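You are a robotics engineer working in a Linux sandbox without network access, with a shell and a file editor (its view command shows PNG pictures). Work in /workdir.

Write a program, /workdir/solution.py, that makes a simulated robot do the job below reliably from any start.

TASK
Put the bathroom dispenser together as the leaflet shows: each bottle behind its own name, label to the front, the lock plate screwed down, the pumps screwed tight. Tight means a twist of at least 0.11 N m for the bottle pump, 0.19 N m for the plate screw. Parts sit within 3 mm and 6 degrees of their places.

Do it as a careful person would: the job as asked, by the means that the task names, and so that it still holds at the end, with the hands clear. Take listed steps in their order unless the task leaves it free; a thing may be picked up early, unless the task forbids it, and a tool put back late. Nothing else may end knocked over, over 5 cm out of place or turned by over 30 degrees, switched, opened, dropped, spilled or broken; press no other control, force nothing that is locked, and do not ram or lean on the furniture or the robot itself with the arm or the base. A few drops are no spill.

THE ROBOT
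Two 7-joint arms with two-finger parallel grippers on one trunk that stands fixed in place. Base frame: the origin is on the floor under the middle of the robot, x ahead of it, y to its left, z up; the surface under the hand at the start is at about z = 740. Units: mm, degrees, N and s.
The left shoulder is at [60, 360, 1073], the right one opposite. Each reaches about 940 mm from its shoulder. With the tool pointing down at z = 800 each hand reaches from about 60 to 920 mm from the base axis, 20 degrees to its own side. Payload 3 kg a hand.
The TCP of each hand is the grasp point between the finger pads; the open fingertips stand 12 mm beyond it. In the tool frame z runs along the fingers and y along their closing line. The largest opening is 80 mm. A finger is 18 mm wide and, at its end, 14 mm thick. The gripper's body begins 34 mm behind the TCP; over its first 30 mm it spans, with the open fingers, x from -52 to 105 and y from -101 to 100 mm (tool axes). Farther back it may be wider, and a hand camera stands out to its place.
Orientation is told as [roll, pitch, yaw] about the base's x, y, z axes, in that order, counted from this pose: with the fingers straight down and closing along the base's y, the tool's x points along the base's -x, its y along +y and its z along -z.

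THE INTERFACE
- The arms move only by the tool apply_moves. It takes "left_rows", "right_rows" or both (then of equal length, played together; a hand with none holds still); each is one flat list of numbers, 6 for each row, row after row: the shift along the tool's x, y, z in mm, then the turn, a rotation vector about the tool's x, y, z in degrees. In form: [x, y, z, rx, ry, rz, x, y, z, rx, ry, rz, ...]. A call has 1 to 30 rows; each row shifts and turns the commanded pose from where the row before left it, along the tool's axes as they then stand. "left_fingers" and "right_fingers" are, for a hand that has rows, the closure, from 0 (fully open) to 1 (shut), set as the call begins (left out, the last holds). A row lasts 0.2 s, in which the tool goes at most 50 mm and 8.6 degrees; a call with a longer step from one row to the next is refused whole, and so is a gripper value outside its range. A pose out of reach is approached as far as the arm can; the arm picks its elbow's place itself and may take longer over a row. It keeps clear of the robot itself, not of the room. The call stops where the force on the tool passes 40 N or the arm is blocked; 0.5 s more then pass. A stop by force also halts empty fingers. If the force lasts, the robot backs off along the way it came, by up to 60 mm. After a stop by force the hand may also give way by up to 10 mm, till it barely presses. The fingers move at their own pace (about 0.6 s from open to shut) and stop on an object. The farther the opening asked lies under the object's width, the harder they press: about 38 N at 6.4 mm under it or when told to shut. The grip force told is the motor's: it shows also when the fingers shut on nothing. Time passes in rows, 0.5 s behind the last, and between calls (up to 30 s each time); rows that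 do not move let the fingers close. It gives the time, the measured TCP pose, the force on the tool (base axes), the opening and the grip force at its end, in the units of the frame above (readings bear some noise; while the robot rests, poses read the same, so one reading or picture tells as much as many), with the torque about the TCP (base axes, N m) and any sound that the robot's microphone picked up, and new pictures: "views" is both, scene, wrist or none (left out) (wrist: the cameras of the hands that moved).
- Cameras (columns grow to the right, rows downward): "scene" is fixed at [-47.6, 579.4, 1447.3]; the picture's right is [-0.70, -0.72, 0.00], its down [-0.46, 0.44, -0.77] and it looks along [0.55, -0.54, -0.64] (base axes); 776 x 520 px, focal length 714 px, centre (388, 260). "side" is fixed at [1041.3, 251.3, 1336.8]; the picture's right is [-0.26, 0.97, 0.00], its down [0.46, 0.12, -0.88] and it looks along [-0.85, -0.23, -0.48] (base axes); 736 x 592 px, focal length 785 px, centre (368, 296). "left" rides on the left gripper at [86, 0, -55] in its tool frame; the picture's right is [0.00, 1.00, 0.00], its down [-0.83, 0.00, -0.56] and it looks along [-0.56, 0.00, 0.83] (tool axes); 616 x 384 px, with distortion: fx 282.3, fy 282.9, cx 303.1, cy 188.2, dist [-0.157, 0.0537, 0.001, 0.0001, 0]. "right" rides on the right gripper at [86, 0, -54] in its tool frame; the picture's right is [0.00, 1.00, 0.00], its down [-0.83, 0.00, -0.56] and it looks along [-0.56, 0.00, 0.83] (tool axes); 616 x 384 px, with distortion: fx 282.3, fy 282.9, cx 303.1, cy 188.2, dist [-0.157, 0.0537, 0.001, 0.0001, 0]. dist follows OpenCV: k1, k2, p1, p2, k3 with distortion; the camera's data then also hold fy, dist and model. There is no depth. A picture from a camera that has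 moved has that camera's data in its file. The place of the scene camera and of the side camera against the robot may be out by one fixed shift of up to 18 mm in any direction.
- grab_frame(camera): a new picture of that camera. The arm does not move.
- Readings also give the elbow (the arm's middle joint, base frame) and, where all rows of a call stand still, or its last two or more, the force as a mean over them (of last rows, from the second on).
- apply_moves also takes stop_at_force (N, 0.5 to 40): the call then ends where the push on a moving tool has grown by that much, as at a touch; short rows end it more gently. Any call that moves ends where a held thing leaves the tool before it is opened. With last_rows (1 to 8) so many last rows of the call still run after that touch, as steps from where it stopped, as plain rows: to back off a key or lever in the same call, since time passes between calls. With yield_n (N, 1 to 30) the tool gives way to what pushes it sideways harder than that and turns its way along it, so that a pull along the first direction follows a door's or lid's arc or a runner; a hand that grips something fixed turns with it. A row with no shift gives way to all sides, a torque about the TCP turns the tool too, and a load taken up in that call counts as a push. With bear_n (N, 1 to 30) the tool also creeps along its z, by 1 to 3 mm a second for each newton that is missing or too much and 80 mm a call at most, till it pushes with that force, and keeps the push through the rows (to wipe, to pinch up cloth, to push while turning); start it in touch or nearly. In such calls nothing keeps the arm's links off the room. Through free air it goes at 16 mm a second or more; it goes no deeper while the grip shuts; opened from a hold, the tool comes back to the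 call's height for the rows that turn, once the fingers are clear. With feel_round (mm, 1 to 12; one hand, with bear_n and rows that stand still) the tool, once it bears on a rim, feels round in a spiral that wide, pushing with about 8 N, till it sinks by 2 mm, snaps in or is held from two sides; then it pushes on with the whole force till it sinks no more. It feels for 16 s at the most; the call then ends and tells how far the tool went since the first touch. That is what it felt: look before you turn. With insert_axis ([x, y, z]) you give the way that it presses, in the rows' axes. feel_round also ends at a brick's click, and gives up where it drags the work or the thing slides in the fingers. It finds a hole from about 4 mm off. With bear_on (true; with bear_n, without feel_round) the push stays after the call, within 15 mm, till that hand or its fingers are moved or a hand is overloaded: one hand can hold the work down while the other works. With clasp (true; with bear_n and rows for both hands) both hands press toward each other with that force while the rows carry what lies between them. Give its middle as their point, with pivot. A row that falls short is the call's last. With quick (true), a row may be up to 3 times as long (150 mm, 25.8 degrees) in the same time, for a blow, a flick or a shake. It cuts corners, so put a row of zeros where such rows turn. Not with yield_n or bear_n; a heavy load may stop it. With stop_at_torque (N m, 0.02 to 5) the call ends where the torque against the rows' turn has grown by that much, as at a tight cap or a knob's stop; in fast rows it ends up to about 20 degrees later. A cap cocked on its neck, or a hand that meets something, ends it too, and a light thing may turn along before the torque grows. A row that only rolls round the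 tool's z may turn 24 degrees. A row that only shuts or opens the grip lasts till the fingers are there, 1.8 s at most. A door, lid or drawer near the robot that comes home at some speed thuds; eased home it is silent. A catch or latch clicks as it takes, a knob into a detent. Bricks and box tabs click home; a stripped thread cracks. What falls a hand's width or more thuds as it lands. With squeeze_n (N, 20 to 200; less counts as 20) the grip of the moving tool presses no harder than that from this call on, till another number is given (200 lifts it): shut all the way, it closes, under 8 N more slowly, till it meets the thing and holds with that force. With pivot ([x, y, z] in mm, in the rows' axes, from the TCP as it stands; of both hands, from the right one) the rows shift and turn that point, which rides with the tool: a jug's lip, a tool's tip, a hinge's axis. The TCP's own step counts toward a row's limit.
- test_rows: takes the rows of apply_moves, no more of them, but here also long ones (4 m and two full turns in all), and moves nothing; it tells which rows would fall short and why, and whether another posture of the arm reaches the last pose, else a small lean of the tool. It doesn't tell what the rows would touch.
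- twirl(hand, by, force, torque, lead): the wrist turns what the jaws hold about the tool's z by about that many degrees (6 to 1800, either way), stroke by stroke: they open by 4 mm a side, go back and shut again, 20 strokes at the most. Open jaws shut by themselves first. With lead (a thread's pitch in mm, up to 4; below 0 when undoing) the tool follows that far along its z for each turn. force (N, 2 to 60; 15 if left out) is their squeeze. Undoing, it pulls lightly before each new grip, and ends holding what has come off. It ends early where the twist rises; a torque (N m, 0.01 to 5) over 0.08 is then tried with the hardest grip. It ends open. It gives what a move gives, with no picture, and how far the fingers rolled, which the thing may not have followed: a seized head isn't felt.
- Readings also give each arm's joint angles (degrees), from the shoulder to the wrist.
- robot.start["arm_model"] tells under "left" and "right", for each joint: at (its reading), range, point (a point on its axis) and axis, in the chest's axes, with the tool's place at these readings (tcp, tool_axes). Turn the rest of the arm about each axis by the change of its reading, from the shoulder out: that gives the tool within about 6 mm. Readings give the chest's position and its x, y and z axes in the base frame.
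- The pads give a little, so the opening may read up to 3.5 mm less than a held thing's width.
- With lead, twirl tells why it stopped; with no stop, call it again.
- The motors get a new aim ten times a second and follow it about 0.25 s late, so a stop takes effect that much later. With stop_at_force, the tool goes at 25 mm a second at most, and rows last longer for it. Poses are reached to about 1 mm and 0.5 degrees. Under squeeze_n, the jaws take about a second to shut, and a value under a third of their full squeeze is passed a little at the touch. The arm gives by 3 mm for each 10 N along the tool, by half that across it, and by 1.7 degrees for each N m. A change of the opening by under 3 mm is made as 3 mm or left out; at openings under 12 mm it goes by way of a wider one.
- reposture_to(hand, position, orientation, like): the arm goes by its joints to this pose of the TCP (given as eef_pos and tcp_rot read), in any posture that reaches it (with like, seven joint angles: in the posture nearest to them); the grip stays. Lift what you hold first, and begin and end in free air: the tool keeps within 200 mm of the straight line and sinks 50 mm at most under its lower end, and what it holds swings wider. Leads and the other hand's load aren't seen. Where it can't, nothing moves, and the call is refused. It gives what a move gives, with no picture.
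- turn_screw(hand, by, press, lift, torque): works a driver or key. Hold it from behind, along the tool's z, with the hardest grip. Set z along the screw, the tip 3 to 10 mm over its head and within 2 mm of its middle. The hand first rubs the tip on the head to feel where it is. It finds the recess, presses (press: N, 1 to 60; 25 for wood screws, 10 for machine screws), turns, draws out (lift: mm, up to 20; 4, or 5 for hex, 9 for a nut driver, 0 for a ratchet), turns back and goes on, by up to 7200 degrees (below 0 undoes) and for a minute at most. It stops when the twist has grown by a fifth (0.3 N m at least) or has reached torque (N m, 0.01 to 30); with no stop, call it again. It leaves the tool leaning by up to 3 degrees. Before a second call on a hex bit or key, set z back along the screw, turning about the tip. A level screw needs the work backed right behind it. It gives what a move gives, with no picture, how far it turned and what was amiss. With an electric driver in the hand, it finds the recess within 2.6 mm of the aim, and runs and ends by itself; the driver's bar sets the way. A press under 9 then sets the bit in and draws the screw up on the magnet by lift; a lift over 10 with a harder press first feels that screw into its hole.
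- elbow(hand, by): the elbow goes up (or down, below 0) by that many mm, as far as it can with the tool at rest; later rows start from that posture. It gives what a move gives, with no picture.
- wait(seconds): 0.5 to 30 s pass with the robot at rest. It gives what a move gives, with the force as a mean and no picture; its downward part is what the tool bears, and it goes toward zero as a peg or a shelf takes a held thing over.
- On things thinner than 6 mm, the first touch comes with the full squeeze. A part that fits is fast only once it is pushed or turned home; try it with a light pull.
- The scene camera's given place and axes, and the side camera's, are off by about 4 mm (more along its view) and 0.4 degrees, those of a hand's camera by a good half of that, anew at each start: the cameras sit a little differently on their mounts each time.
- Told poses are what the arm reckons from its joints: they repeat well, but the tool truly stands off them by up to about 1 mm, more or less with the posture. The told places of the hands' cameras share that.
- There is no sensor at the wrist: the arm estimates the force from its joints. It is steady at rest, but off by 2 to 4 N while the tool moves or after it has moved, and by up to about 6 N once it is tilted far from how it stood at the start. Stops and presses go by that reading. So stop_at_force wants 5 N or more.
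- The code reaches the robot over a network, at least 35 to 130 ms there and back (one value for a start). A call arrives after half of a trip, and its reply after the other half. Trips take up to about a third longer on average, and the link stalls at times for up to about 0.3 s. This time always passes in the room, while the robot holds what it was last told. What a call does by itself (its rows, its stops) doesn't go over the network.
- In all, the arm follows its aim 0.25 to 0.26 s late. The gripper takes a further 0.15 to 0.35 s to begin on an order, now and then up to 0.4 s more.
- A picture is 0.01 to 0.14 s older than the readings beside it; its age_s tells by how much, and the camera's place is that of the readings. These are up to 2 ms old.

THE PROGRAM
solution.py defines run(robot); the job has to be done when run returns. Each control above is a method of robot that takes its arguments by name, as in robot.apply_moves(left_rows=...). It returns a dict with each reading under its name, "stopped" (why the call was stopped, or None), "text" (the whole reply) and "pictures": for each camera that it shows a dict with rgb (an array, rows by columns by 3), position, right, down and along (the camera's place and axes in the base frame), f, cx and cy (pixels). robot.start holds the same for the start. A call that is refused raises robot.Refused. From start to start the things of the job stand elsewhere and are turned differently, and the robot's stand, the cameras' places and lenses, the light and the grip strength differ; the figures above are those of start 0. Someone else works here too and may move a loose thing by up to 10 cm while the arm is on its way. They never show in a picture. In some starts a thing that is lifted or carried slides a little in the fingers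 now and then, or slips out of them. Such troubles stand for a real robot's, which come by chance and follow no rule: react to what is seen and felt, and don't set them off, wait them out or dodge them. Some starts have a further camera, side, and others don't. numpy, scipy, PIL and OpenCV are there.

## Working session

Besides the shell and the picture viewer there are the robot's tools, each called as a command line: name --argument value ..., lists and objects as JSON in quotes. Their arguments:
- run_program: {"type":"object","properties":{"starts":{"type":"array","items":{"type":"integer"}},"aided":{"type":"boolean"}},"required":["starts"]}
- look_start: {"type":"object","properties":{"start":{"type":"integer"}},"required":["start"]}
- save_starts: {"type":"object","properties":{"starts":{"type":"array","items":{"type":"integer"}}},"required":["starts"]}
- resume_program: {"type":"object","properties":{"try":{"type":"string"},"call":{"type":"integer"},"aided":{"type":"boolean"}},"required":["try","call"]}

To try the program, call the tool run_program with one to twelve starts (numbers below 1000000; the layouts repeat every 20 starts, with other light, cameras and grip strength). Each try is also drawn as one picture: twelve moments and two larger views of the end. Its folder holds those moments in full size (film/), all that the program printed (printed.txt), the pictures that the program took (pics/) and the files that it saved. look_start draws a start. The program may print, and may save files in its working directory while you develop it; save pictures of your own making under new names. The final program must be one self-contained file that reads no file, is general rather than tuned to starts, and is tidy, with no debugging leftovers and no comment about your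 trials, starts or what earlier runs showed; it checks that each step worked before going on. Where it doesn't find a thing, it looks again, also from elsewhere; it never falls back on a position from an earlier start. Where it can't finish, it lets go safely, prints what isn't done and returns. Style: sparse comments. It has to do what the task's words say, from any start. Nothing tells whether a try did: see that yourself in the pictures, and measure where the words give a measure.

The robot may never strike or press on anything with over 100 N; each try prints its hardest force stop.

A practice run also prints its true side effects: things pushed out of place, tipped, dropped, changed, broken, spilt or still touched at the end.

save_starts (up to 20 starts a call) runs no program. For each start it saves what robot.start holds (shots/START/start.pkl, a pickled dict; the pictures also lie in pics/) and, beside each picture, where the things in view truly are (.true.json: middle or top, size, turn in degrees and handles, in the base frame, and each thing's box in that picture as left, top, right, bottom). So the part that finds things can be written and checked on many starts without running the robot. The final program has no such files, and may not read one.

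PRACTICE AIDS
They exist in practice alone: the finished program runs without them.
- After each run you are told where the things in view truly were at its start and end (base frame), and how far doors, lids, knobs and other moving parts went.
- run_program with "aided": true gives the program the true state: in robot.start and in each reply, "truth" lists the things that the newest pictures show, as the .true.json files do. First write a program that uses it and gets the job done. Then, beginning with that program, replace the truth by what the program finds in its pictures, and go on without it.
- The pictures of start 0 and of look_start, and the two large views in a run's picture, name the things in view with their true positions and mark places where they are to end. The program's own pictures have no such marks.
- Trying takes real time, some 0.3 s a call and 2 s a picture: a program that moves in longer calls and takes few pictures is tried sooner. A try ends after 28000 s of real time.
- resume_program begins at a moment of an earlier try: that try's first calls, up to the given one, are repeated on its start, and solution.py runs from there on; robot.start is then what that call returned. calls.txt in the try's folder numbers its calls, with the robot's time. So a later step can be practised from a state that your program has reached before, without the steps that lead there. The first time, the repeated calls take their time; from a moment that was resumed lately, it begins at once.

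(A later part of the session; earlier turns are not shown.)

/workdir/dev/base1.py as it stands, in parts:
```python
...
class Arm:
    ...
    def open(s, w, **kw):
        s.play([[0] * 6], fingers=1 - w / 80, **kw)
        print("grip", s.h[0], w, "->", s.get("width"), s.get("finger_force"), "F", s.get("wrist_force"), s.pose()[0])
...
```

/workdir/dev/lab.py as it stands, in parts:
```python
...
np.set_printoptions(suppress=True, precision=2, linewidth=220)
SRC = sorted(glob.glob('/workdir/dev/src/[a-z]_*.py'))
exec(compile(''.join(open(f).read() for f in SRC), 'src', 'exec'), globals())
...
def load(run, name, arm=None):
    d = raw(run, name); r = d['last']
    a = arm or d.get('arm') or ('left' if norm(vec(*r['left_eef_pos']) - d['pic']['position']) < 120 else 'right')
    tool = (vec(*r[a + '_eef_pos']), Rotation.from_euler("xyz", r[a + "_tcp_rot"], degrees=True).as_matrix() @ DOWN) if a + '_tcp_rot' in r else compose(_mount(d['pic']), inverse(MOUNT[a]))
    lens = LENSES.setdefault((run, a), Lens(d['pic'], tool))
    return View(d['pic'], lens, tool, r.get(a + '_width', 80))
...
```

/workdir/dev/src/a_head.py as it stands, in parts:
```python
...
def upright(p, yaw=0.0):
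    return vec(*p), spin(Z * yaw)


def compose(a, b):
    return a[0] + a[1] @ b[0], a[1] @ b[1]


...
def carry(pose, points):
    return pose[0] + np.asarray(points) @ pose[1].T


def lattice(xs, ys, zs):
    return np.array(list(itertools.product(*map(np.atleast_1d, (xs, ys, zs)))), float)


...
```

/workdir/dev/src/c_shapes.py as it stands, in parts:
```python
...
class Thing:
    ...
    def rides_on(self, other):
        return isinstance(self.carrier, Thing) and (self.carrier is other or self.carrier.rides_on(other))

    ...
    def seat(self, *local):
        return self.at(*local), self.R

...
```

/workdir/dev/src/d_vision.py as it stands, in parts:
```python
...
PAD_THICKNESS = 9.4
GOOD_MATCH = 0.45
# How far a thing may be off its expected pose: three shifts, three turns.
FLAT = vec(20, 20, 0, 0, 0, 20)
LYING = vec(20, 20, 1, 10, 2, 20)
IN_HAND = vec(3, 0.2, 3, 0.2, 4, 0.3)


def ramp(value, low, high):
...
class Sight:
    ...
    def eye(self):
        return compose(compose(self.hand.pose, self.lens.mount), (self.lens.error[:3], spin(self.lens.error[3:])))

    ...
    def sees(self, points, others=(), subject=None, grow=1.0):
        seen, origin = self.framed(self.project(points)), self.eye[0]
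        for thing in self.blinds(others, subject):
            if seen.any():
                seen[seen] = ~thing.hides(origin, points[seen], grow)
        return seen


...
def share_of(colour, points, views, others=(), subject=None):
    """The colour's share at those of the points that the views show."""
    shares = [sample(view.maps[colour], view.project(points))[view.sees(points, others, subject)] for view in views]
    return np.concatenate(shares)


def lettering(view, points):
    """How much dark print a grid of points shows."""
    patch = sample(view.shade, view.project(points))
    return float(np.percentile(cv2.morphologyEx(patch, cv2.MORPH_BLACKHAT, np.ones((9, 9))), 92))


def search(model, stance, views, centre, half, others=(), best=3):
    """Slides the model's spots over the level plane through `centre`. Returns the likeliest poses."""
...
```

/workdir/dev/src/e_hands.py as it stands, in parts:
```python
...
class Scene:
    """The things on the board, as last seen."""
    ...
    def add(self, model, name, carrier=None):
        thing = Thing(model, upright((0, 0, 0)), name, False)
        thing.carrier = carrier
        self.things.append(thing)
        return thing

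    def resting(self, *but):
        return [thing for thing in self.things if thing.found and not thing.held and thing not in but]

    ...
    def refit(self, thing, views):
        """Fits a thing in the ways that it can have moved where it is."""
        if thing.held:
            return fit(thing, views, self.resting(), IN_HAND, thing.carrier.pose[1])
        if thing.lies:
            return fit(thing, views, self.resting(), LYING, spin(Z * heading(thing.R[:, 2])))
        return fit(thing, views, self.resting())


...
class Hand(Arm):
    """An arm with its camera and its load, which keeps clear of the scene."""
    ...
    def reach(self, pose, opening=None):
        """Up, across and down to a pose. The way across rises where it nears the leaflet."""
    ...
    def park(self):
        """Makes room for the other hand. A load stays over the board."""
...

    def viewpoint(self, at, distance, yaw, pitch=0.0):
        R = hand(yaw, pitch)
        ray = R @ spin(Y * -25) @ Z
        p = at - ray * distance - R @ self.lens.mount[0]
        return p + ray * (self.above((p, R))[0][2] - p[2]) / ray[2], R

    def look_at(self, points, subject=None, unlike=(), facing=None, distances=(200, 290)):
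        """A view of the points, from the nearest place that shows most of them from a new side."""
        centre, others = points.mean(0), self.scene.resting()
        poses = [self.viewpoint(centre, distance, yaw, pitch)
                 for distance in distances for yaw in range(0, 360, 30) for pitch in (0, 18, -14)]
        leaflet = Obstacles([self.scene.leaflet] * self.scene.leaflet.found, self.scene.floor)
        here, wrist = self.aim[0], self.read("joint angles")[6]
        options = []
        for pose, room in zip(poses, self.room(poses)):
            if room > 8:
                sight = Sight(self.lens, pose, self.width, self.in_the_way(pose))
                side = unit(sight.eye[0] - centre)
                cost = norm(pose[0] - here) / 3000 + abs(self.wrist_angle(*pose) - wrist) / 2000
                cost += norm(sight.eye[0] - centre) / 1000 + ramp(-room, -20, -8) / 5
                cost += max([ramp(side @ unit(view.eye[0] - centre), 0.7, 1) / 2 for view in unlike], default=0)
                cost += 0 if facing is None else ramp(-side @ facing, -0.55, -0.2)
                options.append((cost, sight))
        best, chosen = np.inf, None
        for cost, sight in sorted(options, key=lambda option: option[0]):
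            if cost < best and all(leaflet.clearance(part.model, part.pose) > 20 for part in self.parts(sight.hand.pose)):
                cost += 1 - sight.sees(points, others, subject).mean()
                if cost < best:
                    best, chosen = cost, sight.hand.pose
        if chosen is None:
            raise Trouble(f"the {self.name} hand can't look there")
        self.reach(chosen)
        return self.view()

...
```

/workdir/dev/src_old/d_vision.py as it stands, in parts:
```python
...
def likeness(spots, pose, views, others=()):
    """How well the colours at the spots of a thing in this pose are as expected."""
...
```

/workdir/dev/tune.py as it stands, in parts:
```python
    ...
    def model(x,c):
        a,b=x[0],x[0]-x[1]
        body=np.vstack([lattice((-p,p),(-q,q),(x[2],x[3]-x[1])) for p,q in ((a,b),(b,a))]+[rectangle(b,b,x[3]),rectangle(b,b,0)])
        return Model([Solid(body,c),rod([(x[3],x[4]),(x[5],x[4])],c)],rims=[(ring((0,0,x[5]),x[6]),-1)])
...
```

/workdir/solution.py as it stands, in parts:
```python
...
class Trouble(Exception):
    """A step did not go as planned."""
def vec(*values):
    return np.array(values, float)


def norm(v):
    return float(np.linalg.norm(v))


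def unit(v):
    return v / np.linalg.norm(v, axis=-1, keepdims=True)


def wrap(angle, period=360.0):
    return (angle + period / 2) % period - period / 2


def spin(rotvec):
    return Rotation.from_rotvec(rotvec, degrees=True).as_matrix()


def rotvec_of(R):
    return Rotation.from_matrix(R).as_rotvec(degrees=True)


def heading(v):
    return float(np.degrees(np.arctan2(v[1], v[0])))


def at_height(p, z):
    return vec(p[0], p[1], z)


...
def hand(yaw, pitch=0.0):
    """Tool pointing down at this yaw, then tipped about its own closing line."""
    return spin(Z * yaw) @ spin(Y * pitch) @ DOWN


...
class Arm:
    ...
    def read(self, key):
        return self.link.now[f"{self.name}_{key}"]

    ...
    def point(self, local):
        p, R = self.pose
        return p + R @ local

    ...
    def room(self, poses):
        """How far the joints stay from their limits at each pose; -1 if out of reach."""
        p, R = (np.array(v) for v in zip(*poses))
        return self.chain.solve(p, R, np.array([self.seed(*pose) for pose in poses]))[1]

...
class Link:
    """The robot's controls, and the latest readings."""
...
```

```bash
cd /workdir; python3 - <<'EOF'
p='/workdir/dev/src/e_hands.py'; s=open(p).read()
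s=s.replace('''            return fit(thing, views, self.resting(), IN_HAND, thing.carrier.pose[1])
''','''            play = IN_HAND if views[0].lens is thing.carrier.lens else IN_OTHER_HAND
            return fit(thing, views, self.resting(), play, thing.carrier.pose[1])
''')
s=s.replace('''    def viewpoint(self, at, distance, yaw, pitch=0.0):
        R = hand(yaw, pitch)
        ray = R @ spin(Y * -25) @ Z
''','''    def viewpoint(self, at, distance, yaw, pitch=0.0, aside=0.0):
        R = hand(yaw, pitch)
        ray = R @ spin(Y * -25) @ spin(X * aside) @ Z
''')
s=s.replace('''        poses = [self.viewpoint(centre, distance, yaw, pitch)
                 for distance in distances for yaw in range(0, 360, 30) for pitch in (0, 18, -14)]
''','''        leans = [(0, 0), (0, 30), (0, -30)] if self.load else [(0, 0), (18, 0), (-14, 0)]
        poses = [self.viewpoint(centre, distance, yaw, *lean)
                 for distance in distances for yaw in range(0, 360, 30) for lean in leans]
''')
open(p,'w').write(s)
p='/workdir/dev/src/d_vision.py'; s=open(p).read()
s=s.replace('''IN_HAND = vec(3, 0.2, 3, 0.2, 4, 0.3)
''','''IN_HAND = vec(3, 0.2, 3, 0.2, 4, 0.3)
IN_OTHER_HAND = vec(4, 3, 4, 0.5, 4, 0.5)
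''')
s=s.replace('''def lettering(view, points):''','''def likeness(model, pose, views, others=()):
    """How well the model's spots show at a pose."""
    shares = [(weight, share_of(colour, carry(pose, points), views, others)) for colour, weight, points in model.spots]
    return sum(weight * (share.sum() + 0.03) / (len(share) + 0.1) for weight, share in shares)


def lettering(view, points):''')
open(p,'w').write(s)
EOF
cat > dev/src/f_finder.py <<'EOF'


# ---------------------------------------------------------------- finding things

class Finder:
    """Knows the parts of the job, and finds them with the hands' cameras."""

    def __init__(self, link):
        self.scene = scene = Scene()
        self.hands = self.right, self.left = Hand(link, "right", scene), Hand(link, "left", scene)
        self.left.other, self.right.other = self.right, self.left
        self.board = scene.board
        self.holder, self.plate = scene.add(HOLDER, "holder"), scene.add(PLATE, "lock plate")
        self.driver = scene.add(DRIVER, "screwdriver")
        self.bottles = [scene.add(model, f"{name} bottle") for name, model in BOTTLES.items()]
        self.screws = [scene.add(SCREW, "screw") for _ in POSTS]
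        self.pumps = [scene.add(PUMP, "pump") for _ in POCKETS]
        self.pocket, self.labelled = {}, set()

    def survey(self):
        for hand_ in self.hands:
            hand_.park()
        self.find_board()
        for hand_, groups in ((self.right, [(-230, self.pumps)]),
                              (self.left, [(50, [self.driver, *self.screws]), (240, self.bottles)])):
            hand_.other.park()
            self.calibrate(hand_)
            for y, things in groups:
                centre = self.board.at(0, y, 0)
                views = self.scan(hand_, centre)
                for thing in things:
                    thing.pose = upright(centre)
                    self.spot(thing, views, centre)
                for thing in things:
                    if thing.found:
                        self.scene.refit(thing, views)
                    if thing.found and thing in self.bottles and not thing.lies:
                        self.judge_label(thing, views)
        self.read_tags()

    def overview(self, hand_, at):
        hand_.other.park()
        hand_.reach(hand_.viewpoint(at, 470, 0, 22))
        return hand_.view()

    def find_board(self):
        for hand_, y in ((self.right, -80), (self.left, 120), (self.right, -250), (self.left, -40)):
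            centre = vec(480, y, self.scene.floor)
            views = [self.overview(hand_, centre)]
            if self.spot(self.board, views, centre, (220, 260)):
                self.scene.fixtures.found = self.scene.leaflet.found = True
                if all(self.spot(thing, views, self.board.p, (150, 340)) for thing in (self.holder, self.plate)):
                    return
        raise Trouble("the board with the holder and the plate was not found")

    def calibrate(self, hand_):
        """Corrects the camera's mount from views of the plate from opposite sides."""
        for _ in range(3):
            views = [self.overview(hand_, self.plate.p)]
            if self.scene.refit(self.plate, views) < GOOD_MATCH / 2:
                self.spot(self.plate, views, self.board.p, (150, 340))
            for yaw in (0, -170 * hand_.side):
                hand_.reach(hand_.viewpoint(self.plate.at(20, 0, 10), 240, yaw))
                views.append(hand_.view())
            height = self.plate.p[2]
            if fit(self.plate, views, self.scene.resting(), FLAT + vec(0, 0, 5, 0, 0, 0), LEVEL,
                   (8, 6, 4, 3, 2, 2, 2), hand_.lens) > GOOD_MATCH:
                rise = (self.plate.p[2] - height) * (1 if hand_ is self.right else 0.5)
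                self.plate.pose = at_height(self.plate.p, height), self.plate.R
                self.scene.floor += rise
                for thing in (self.board, *self.scene.things):
                    if not thing.carrier:
                        thing.pose = thing.p + Z * rise, thing.R
                for thing in (self.board, self.holder):
                    self.scene.refit(thing, views)
                return
            hand_.lens.error = np.zeros(6)
        raise Trouble(f"the {hand_.name} camera did not show the plate clearly")

    def read_tags(self):
        """Gives each bottle the pocket whose name tag has its colour."""
        tags = {y: carry(self.holder.seat(0, y, 0), NAME_TAG) - 0.5 * self.holder.R[:, 0] for y in POCKETS}
        hand_ = self.looker(self.holder.p)
        views = [hand_.look_at(np.vstack(list(tags.values())), self.holder, facing=-self.holder.R[:, 0])]
        share = {(bottle, y): share_of(bottle.model.solids[0].colour, tags[y], views).mean()
                 for bottle in self.bottles for y in POCKETS}
        order = max(itertools.permutations(POCKETS), key=lambda ys: sum(share[pair] for pair in zip(self.bottles, ys)))
        self.pocket = dict(zip(self.bottles, order))

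    def looker(self, point):
        """The hand that is to look at a point. The other one makes room."""
        hand_ = min(self.hands, key=lambda h: norm(point - h.shoulder) + 250 * bool(h.load) + 0.2 * norm(point - h.aim[0]))
        hand_.other.park()
        return hand_

    def scan(self, hand_, centre):
        area = centre + lattice(np.linspace(-120, 120, 5), np.linspace(-100, 100, 5), 15)
        views = []
        for _ in range(3):
            views.append(hand_.look_at(area, unlike=views, distances=(280, 330)))
        return views

    def seats(self, thing):
        """The places made for a thing, as pairs of what would carry it and its pose."""
        if thing in self.pumps:
            places = [(self.board, (*at, STAND_HEIGHT + PUMP_STANDING)) for at in STANDS]
            places += [(bottle, (0, 0, BOTTLE_HEIGHT + PUMP_LOOSE)) for bottle in self.bottles if bottle.carrier is self.holder]
            yaws = range(0, 360, 15)
        elif thing in self.screws:
            places = [(self.board, (*at, BLOCK_HEIGHT + SCREW_HEAD)) for at in SCREW_HOLES]
            places += [(self.plate, (0, y, PLATE_THICKNESS + SCREW_LOOSE)) for y in POSTS if self.plate.carrier is self.holder]
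            yaws = [0]
        elif thing in self.bottles:
            places, yaws = [(self.holder, (0, y, POCKET_FLOOR)) for y in POCKETS], [0]
        elif thing is self.plate:
            places, yaws = [(self.holder, (0, 0, POST_HEIGHT))], [0]
        else:
            return []
        return [(carrier, [compose(carrier.pose, upright(at, yaw)) for yaw in yaws]) for carrier, at in places if carrier.found]

    def spot(self, thing, views, centre, half=(160, 140)):
        """Searches the views for a thing. Returns whether it shows there."""
        before = thing.carrier, thing.local
        thing.found = False
        others = [other for other in self.scene.resting() if not other.rides_on(thing)]

        def guesses():
            for carrier, poses in self.seats(thing):
                if np.all(np.abs(poses[0][0] - centre)[:2] < half):
                    yield carrier, max(poses, key=lambda pose: likeness(thing.model, pose, views, others))
            for stance in thing.model.stances:
                for pose in search(thing.model, stance, views, at_height(centre, self.scene.floor), half, others):
                    yield None, pose

        best = GOOD_MATCH, *before
        for thing.carrier, pose in guesses():
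            thing.pose = pose
            if any(other.model is thing.model and norm(other.middle - thing.middle) < 12 for other in others):
                continue
            if self.scene.refit(thing, views) > best[0]:
                best, thing.found = (thing.match, thing.carrier, thing.local), True
            if best[0] > SURE_MATCH:
                break
        thing.match, thing.carrier, thing.local = best
        self.labelled.discard(thing)
        return thing.found

    def confirm(self, thing, hand_=None):
        """Looks at a thing where it should be. Returns whether it is there."""
        hand_ = hand_ or self.looker(thing.p)
        before = thing.pose
        if self.scene.refit(thing, [hand_.look_at(thing.marks, thing)]) > GOOD_MATCH:
            return True
        thing.pose = before
        return False

    def find(self, thing):
        if thing.found and self.confirm(thing):
            return
        thing.found = False
        zones = sorted((self.board.at(0, y, 0) for y in (-220, 0, 220)), key=lambda zone: norm(zone - thing.p))
        for centre in [at_height(thing.middle, self.scene.floor), *zones]:
            if self.spot(thing, self.scan(self.looker(centre), centre), centre) and self.confirm(thing):
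                return
        thing.found = False
        raise Trouble(f"the {thing.name} was not found")

    def faces(self, bottle, views):
        """For each side of a bottle that the views show, how much print it bears."""
        found = {}
        for yaw, view in itertools.product(range(0, 360, 90), views):
            pose = compose(bottle.pose, upright((0, 0, 0), yaw))
            points = carry(pose, LABEL)
            few = points[::4, ::4].reshape(-1, 3)
            facing = unit(few.mean(0) - view.eye[0]) @ pose[1][:, 0]
            if facing > 0.3 and view.sees(few, self.scene.resting(), bottle).mean() > 0.9:
                found[yaw] = max(found.get(yaw, 0), lettering(view, points))
        return found

    def judge_label(self, bottle, views):
        """Turns a bottle's frame so that the label is on its -x side, if the views tell. Returns the unseen sides."""
        faces = self.faces(bottle, views)
        unseen = [yaw for yaw in range(0, 360, 90) if yaw not in faces]
        if max(faces.values(), default=0) > PRINTED or not unseen:
            bottle.pose = compose(bottle.pose, upright((0, 0, 0), max(faces, key=faces.get)))
            self.labelled.add(bottle)
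        return unseen

    def read_label(self, bottle):
        views, tried = [], []
        while bottle not in self.labelled:
            unseen = self.judge_label(bottle, views)
            untried = [yaw for yaw in unseen if yaw not in tried]
            if bottle in self.labelled:
                break
            if not untried:
                bottle.pose = compose(bottle.pose, upright((0, 0, 0), unseen[0]))
                self.labelled.add(bottle)
                break
            tried.append(untried[0])
            pose = compose(bottle.pose, upright((0, 0, 0), untried[0]))
            points = carry(pose, LABEL[::6, ::6].reshape(-1, 3))
            views.append(self.looker(bottle.p).look_at(points, bottle, facing=-pose[1][:, 0]))
EOF
python3 - <<'EOF'
p='/workdir/dev/src/d_vision.py'; s=open(p).read()
s=s.replace('''GOOD_MATCH = 0.45
''','''GOOD_MATCH, SURE_MATCH = 0.45, 0.75
PRINTED = 0.15
''')
open(p,'w').write(s)
import re,glob
# the orientation helper gets its own name, so that "hand" can name a hand
for p in glob.glob('/workdir/dev/src/[a-z]_*.py'):
    s=open(p).read()
    s=re.sub(r'(?<![\w.])hand\(', 'pointing(', s)
    s=s.replace('hand_.', 'hand.').replace('hand_,','hand,').replace('hand_)','hand)').replace('hand_ ','hand ').replace('hand_=','hand=').replace('hand_\n','hand\n')
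    open(p,'w').write(s)
EOF
grep -n "hand_\|pointing" dev/src/*.py | cut -c1-150
cat > dev/src/dbg.py <<'EOF'


import pickle, builtins, time as _time, os, traceback
np.set_printoptions(suppress=True, precision=1, linewidth=220)
_print = builtins.print
DBG = dict(link=None, truth={}, n=0, job=None, quiet=0)
def log(*a):
    with open("log.txt", "a") as f: _print("%4.0f" % DBG["t"] if "t" in DBG else "", *a, file=f)
def print(*a):
    log("PRINT", *a); _print(*a)
_call = Link.call
def _logged(self, control, **a):
    DBG["link"] = self; DBG["calls"] = DBG.get("calls", 0) + 1
    r = _call(self, control, **a); DBG["t"] = r["time"]
    for l in r["text"].split("\n"):
        if l and not l.startswith(("time", "left_", "right_", "chest", "left joints", "right joints", "stops so far")) and "picture" not in l: log("   >>", l[:130])
    if r.get("pictures") and r.get("truth"): DBG["truth"] = r["truth"]
    return r
Link.call = _logged
TNAME = {"board": "board", "holder": "holder", "lock plate": "lock plate", "screwdriver": "driver", "screw": "plate screw", "pump": "pump"}
def vs_truth(t):
    key = TNAME.get(t.name, t.name.split()[0])
    c = t.middle if t.name != "board" else t.p
    T = [q for q in DBG["truth"] if key in q["name"]]
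    if not T: return ""
    q = min(T, key=lambda q: norm(vec(*q["centre"]) - c)); e = c - q["centre"]
    if t.name == "board": e[2] = 0
    return "| err %5.1f %5.1f %5.1f tyaw %d tilt %d" % (*e, wrap(q["yaw"] + 90), q["tilt"])
def tilt_of(t): return np.degrees(np.arccos(np.clip(t.R[2, 2], -1, 1)))
_fit = fit
def fit(thing, views, *a, **k):
    p0, R0 = thing.pose
    m = _fit(thing, views, *a, **k)
    log("  fit %-10s m%.2f v%s" % (thing.name[:10], m, ",".join(str(getattr(v, "n", "?")) for v in views)), thing.p, "yaw %.1f tilt %.1f" % (heading(thing.R[:, 2]) if thing.lies else thing.yaw, tilt_of(thing)), "d", thing.p - p0, "%.1f" % norm(rotvec_of(thing.R @ R0.T)), "HELD" if thing.held else "", vs_truth(thing))
    with open("fits.pkl", "ab") as f: pickle.dump(dict(views=[v.n for v in views], name=thing.name, before=(p0, R0), after=thing.pose, match=m, held=thing.carrier.name if thing.held else None, error=views[0].lens.error, t=DBG.get("t"),
        others=[(o.name, o.pose) for o in DBG["job"].scene.resting(thing)], truth=DBG["truth"]), f)
    return m
_view = Hand.view
def _v(self):
    v = _view(self); DBG["n"] += 1; v.n = DBG["n"]; pic = dict(self.link.now["pictures"][self.name])
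    cv2.imwrite("v%03d.png" % v.n, pic.pop("rgb")[:, :, ::-1])
    pickle.dump(dict(pic=pic, arm=self.name, tool=self.pose, width=self.width, mount=self.lens.mount, wood=self.lens.wood, error=self.lens.error, truth=self.link.now.get("truth"), other=(self.other.pose, self.other.width),
        loads=[(h.load.name, h.load.pose) for h in (self, self.other) if h.load]), open("v%03d.pkl" % v.n, "wb"))
    log(" view", v.n, self.name, self.pose[0], self.read("tcp_rot"), "q", np.round(self.read("joint angles")).astype(int))
    return v
Hand.view = _v
def st(arm, tag=""):
    log(tag, arm.name[0], arm.pose[0], arm.read("tcp_rot"), "F", arm.read("wrist_force"), "Tz", arm.read("torque")[2], "w", arm.width)
def traced(cls, *names, state=False):
    for name in names:
        def wrap_(f, name=name):
            def g(self, *a, **k):
                if not state: log("#", name, *[getattr(x, "name", "") for x in a], "call", DBG.get("calls"))
                r = f(self, *a, **k)
                if state: st(self, "  %s -> %s" % (name, np.round(r, 1) if isinstance(r, float) else r))
                return r
            return g
        if hasattr(cls, name): setattr(cls, name, wrap_(getattr(cls, name)))
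_init = Finder.__init__
def _i(self, link):
    DBG["job"] = self; _init(self, link)
Finder.__init__ = _i
_faces = Finder.faces
def _f(self, b, views):
    r = _faces(self, b, views); log("  faces", b.name, "yaw %.0f" % b.yaw, {k: round(v, 2) for k, v in r.items()}, vs_truth(b)); return r
Finder.faces = _f
traced(Finder, "survey", "calibrate", "find", "spot", "read_label", "read_tags")
traced(Hand, "pick", "hover", "release")
traced(Hand, "sink", "close_on", "lower", state=True)
EOF
cat > dev/mk.sh <<'EOF'
#!/bin/bash
# builds solution.py: sources, then the given extra files
cd /workdir; cat dev/src/[a-z]_*.py "$@" > solution.py; python3 -m py_compile solution.py && wc -l solution.py
EOF
chmod +x dev/mk.sh
cat > dev/e13.py <<'EOF'
def run(robot):
    job = Finder(Link(robot))
    try:
        job.survey()
        log({b.name: y for b, y in job.pocket.items()})
        for b in job.bottles:
            if b.found: job.read_label(b)
        for t in job.scene.things: log("=", t.name, t.found, "%.2f" % t.match, t.p - job.board.p, "yaw %.1f tilt %.0f" % (t.yaw, tilt_of(t)))
    except Exception:
        log(traceback.format_exc()); _print(traceback.format_exc()[-400:])
EOF
dev/mk.sh dev/src/dbg.py dev/e13.py
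```

```text
dev/src/a_head.py:61:def pointing(yaw, pitch=0.0):
dev/src/a_head.py:62:    """Tool pointing down at this yaw, then tipped about its own closing line."""
dev/src/b_arm.py:96:            poses = [(p0 + f * (p1 - p0), spin(s0 + f * (s1 - s0)) @ pointing(t0 + f * twist)) for f in np.arange(n + 1) / n]
dev/src/c_shapes.py:142:    return [Grasp((vec(*p), pointing(yaw)), opening, width, i + 0.3 * (j // 2))
dev/src/e_hands.py:36:        return [Grasp(compose(back, (at_height(thing.at(0, 0, side.station), self.floor + side.height), pointing(yaw + half))),
dev/src/e_hands.py:115:            pose = vec(400, self.side * 470, 1090), pointing(0)
dev/src/e_hands.py:148:        R = pointing(yaw, pitch)
1382 solution.py
```

run_program --starts '[20,24,30]' --aided true

```text
start 20: the program ran to its end; ended at 93 s after 46 calls; force stops 0; side effects: none; picture: runs/019_start20/film.png
truly, at the start (base frame, mm): shampoo dispenser bottle middle [353.0, 350.0, 817.0], turned -90.0 degrees; shower gel dispenser bottle middle [498.0, 340.0, 817.0], turned -90.0 degrees; lotion dispenser bottle middle [431.0, 248.0, 817.0], turned 115.0 degrees; lock plate middle [408.0, 50.0, 764.0], turned -90.0 degrees; bottle pump middle [351.0, -155.0, 823.0], turned -90.0 degrees; bottle pump middle [391.0, -190.0, 764.0], turned 63.0 degrees; bottle pump middle [501.0, -144.0, 765.0], turned -65.0 degrees; plate screw middle [328.0, 195.0, 762.0], turned -90.0 degrees; plate screw middle [328.0, 135.0, 762.0], turned -90.0 degrees; dispenser leaflet middle [690.0, 59.0, 873.0], turned -90.0 degrees; dispenser holder middle [513.0, 50.0, 811.0], turned -90.0 degrees; dispenser job board middle [428.0, 50.0, 800.0], turned -90.0 degrees
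truly, at the end (base frame, mm): shampoo dispenser bottle middle [353.0, 350.0, 817.0], turned -90.0 degrees; shower gel dispenser bottle middle [498.0, 340.0, 817.0], turned -90.0 degrees; lotion dispenser bottle middle [431.0, 248.0, 817.0], turned 115.0 degrees; lock plate middle [408.0, 50.0, 764.0], turned -90.0 degrees; bottle pump middle [351.0, -155.0, 823.0], turned -90.0 degrees; bottle pump middle [391.0, -190.0, 764.0], turned 63.0 degrees; bottle pump middle [501.0, -144.0, 765.0], turned -65.0 degrees; plate screw middle [328.0, 195.0, 762.0], turned -90.0 degrees; plate screw middle [328.0, 135.0, 762.0], turned -90.0 degrees

start 24: the program ran to its end; ended at 117 s after 51 calls; force stops 0; side effects: none; picture: runs/019_start24/film.png
truly, at the start (base frame, mm): shampoo dispenser bottle middle [303.0, 300.0, 817.0], turned -90.0 degrees; shower gel dispenser bottle middle [455.0, 308.0, 817.0], turned -112.0 degrees; lotion dispenser bottle middle [356.0, 224.0, 817.0], turned 163.0 degrees; lock plate middle [358.0, 0.0, 764.0], turned -90.0 degrees; bottle pump middle [301.0, -205.0, 823.0], turned -90.0 degrees; bottle pump middle [346.0, -266.0, 764.0], turned -79.0 degrees; bottle pump middle [431.0, -225.0, 823.0], turned -90.0 degrees; plate screw middle [263.0, 207.0, 753.0], turned 87.0 degrees; plate screw middle [278.0, 85.0, 762.0], turned -90.0 degrees; dispenser leaflet middle [640.0, -24.0, 873.0], turned -91.0 degrees; dispenser holder middle [463.0, 0.0, 811.0], turned -90.0 degrees; dispenser job board middle [378.0, 0.0, 800.0], turned -90.0 degrees
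truly, at the end (base frame, mm): shampoo dispenser bottle middle [303.0, 300.0, 817.0], turned -90.0 degrees; shower gel dispenser bottle middle [455.0, 308.0, 817.0], turned -112.0 degrees; lotion dispenser bottle middle [356.0, 224.0, 817.0], turned 163.0 degrees; lock plate middle [358.0, 0.0, 764.0], turned -90.0 degrees; bottle pump middle [301.0, -205.0, 823.0], turned -90.0 degrees; bottle pump middle [346.0, -266.0, 764.0], turned -79.0 degrees; bottle pump middle [431.0, -225.0, 823.0], turned -90.0 degrees; plate screw middle [263.0, 207.0, 753.0], turned 87.0 degrees; plate screw middle [278.0, 85.0, 762.0], turned -90.0 degrees

start 30: the program ran to its end; ended at 109 s after 47 calls; force stops 0; side effects: none; picture: runs/019_start30/film.png
truly, at the start (base frame, mm): shampoo dispenser bottle middle [366.0, 266.0, 817.0], turned -163.0 degrees; shower gel dispenser bottle middle [498.0, 240.0, 817.0], turned -90.0 degrees; lotion dispenser bottle middle [400.0, 158.0, 817.0], turned -26.0 degrees; lock plate middle [408.0, -50.0, 764.0], turned -90.0 degrees; bottle pump middle [351.0, -255.0, 823.0], turned -90.0 degrees; bottle pump middle [395.0, -316.0, 764.0], turned -94.0 degrees; bottle pump middle [481.0, -275.0, 823.0], turned -90.0 degrees; plate screw middle [338.0, 137.0, 753.0], turned 128.0 degrees; plate screw middle [354.0, 50.0, 753.0], turned 142.0 degrees; dispenser leaflet middle [685.0, -50.0, 873.0], turned -90.0 degrees; dispenser holder middle [513.0, -50.0, 811.0], turned -90.0 degrees; dispenser job board middle [428.0, -50.0, 800.0], turned -90.0 degrees; cross screwdriver middle [328.0, -110.0, 765.0], turned -90.0 degrees
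truly, at the end (base frame, mm): shampoo dispenser bottle middle [366.0, 266.0, 817.0], turned -163.0 degrees; shower gel dispenser bottle middle [498.0, 240.0, 817.0], turned -90.0 degrees; lotion dispenser bottle middle [400.0, 158.0, 817.0], turned -26.0 degrees; lock plate middle [408.0, -50.0, 764.0], turned -90.0 degrees; bottle pump middle [351.0, -255.0, 823.0], turned -90.0 degrees; bottle pump middle [395.0, -316.0, 764.0], turned -94.0 degrees; bottle pump middle [481.0, -275.0, 823.0], turned -90.0 degrees; plate screw middle [338.0, 137.0, 753.0], turned 128.0 degrees; plate screw middle [354.0, 50.0, 753.0], turned 142.0 degrees; dispenser job board middle [428.0, -50.0, 800.0], turned -90.0 degrees; dispenser holder middle [513.0, -50.0, 811.0], turned -90.0 degrees; cross screwdriver middle [328.0, -110.0, 765.0], turned -90.0 degrees; dispenser leaflet middle [685.0, -50.0, 873.0], turned -90.0 degrees
```

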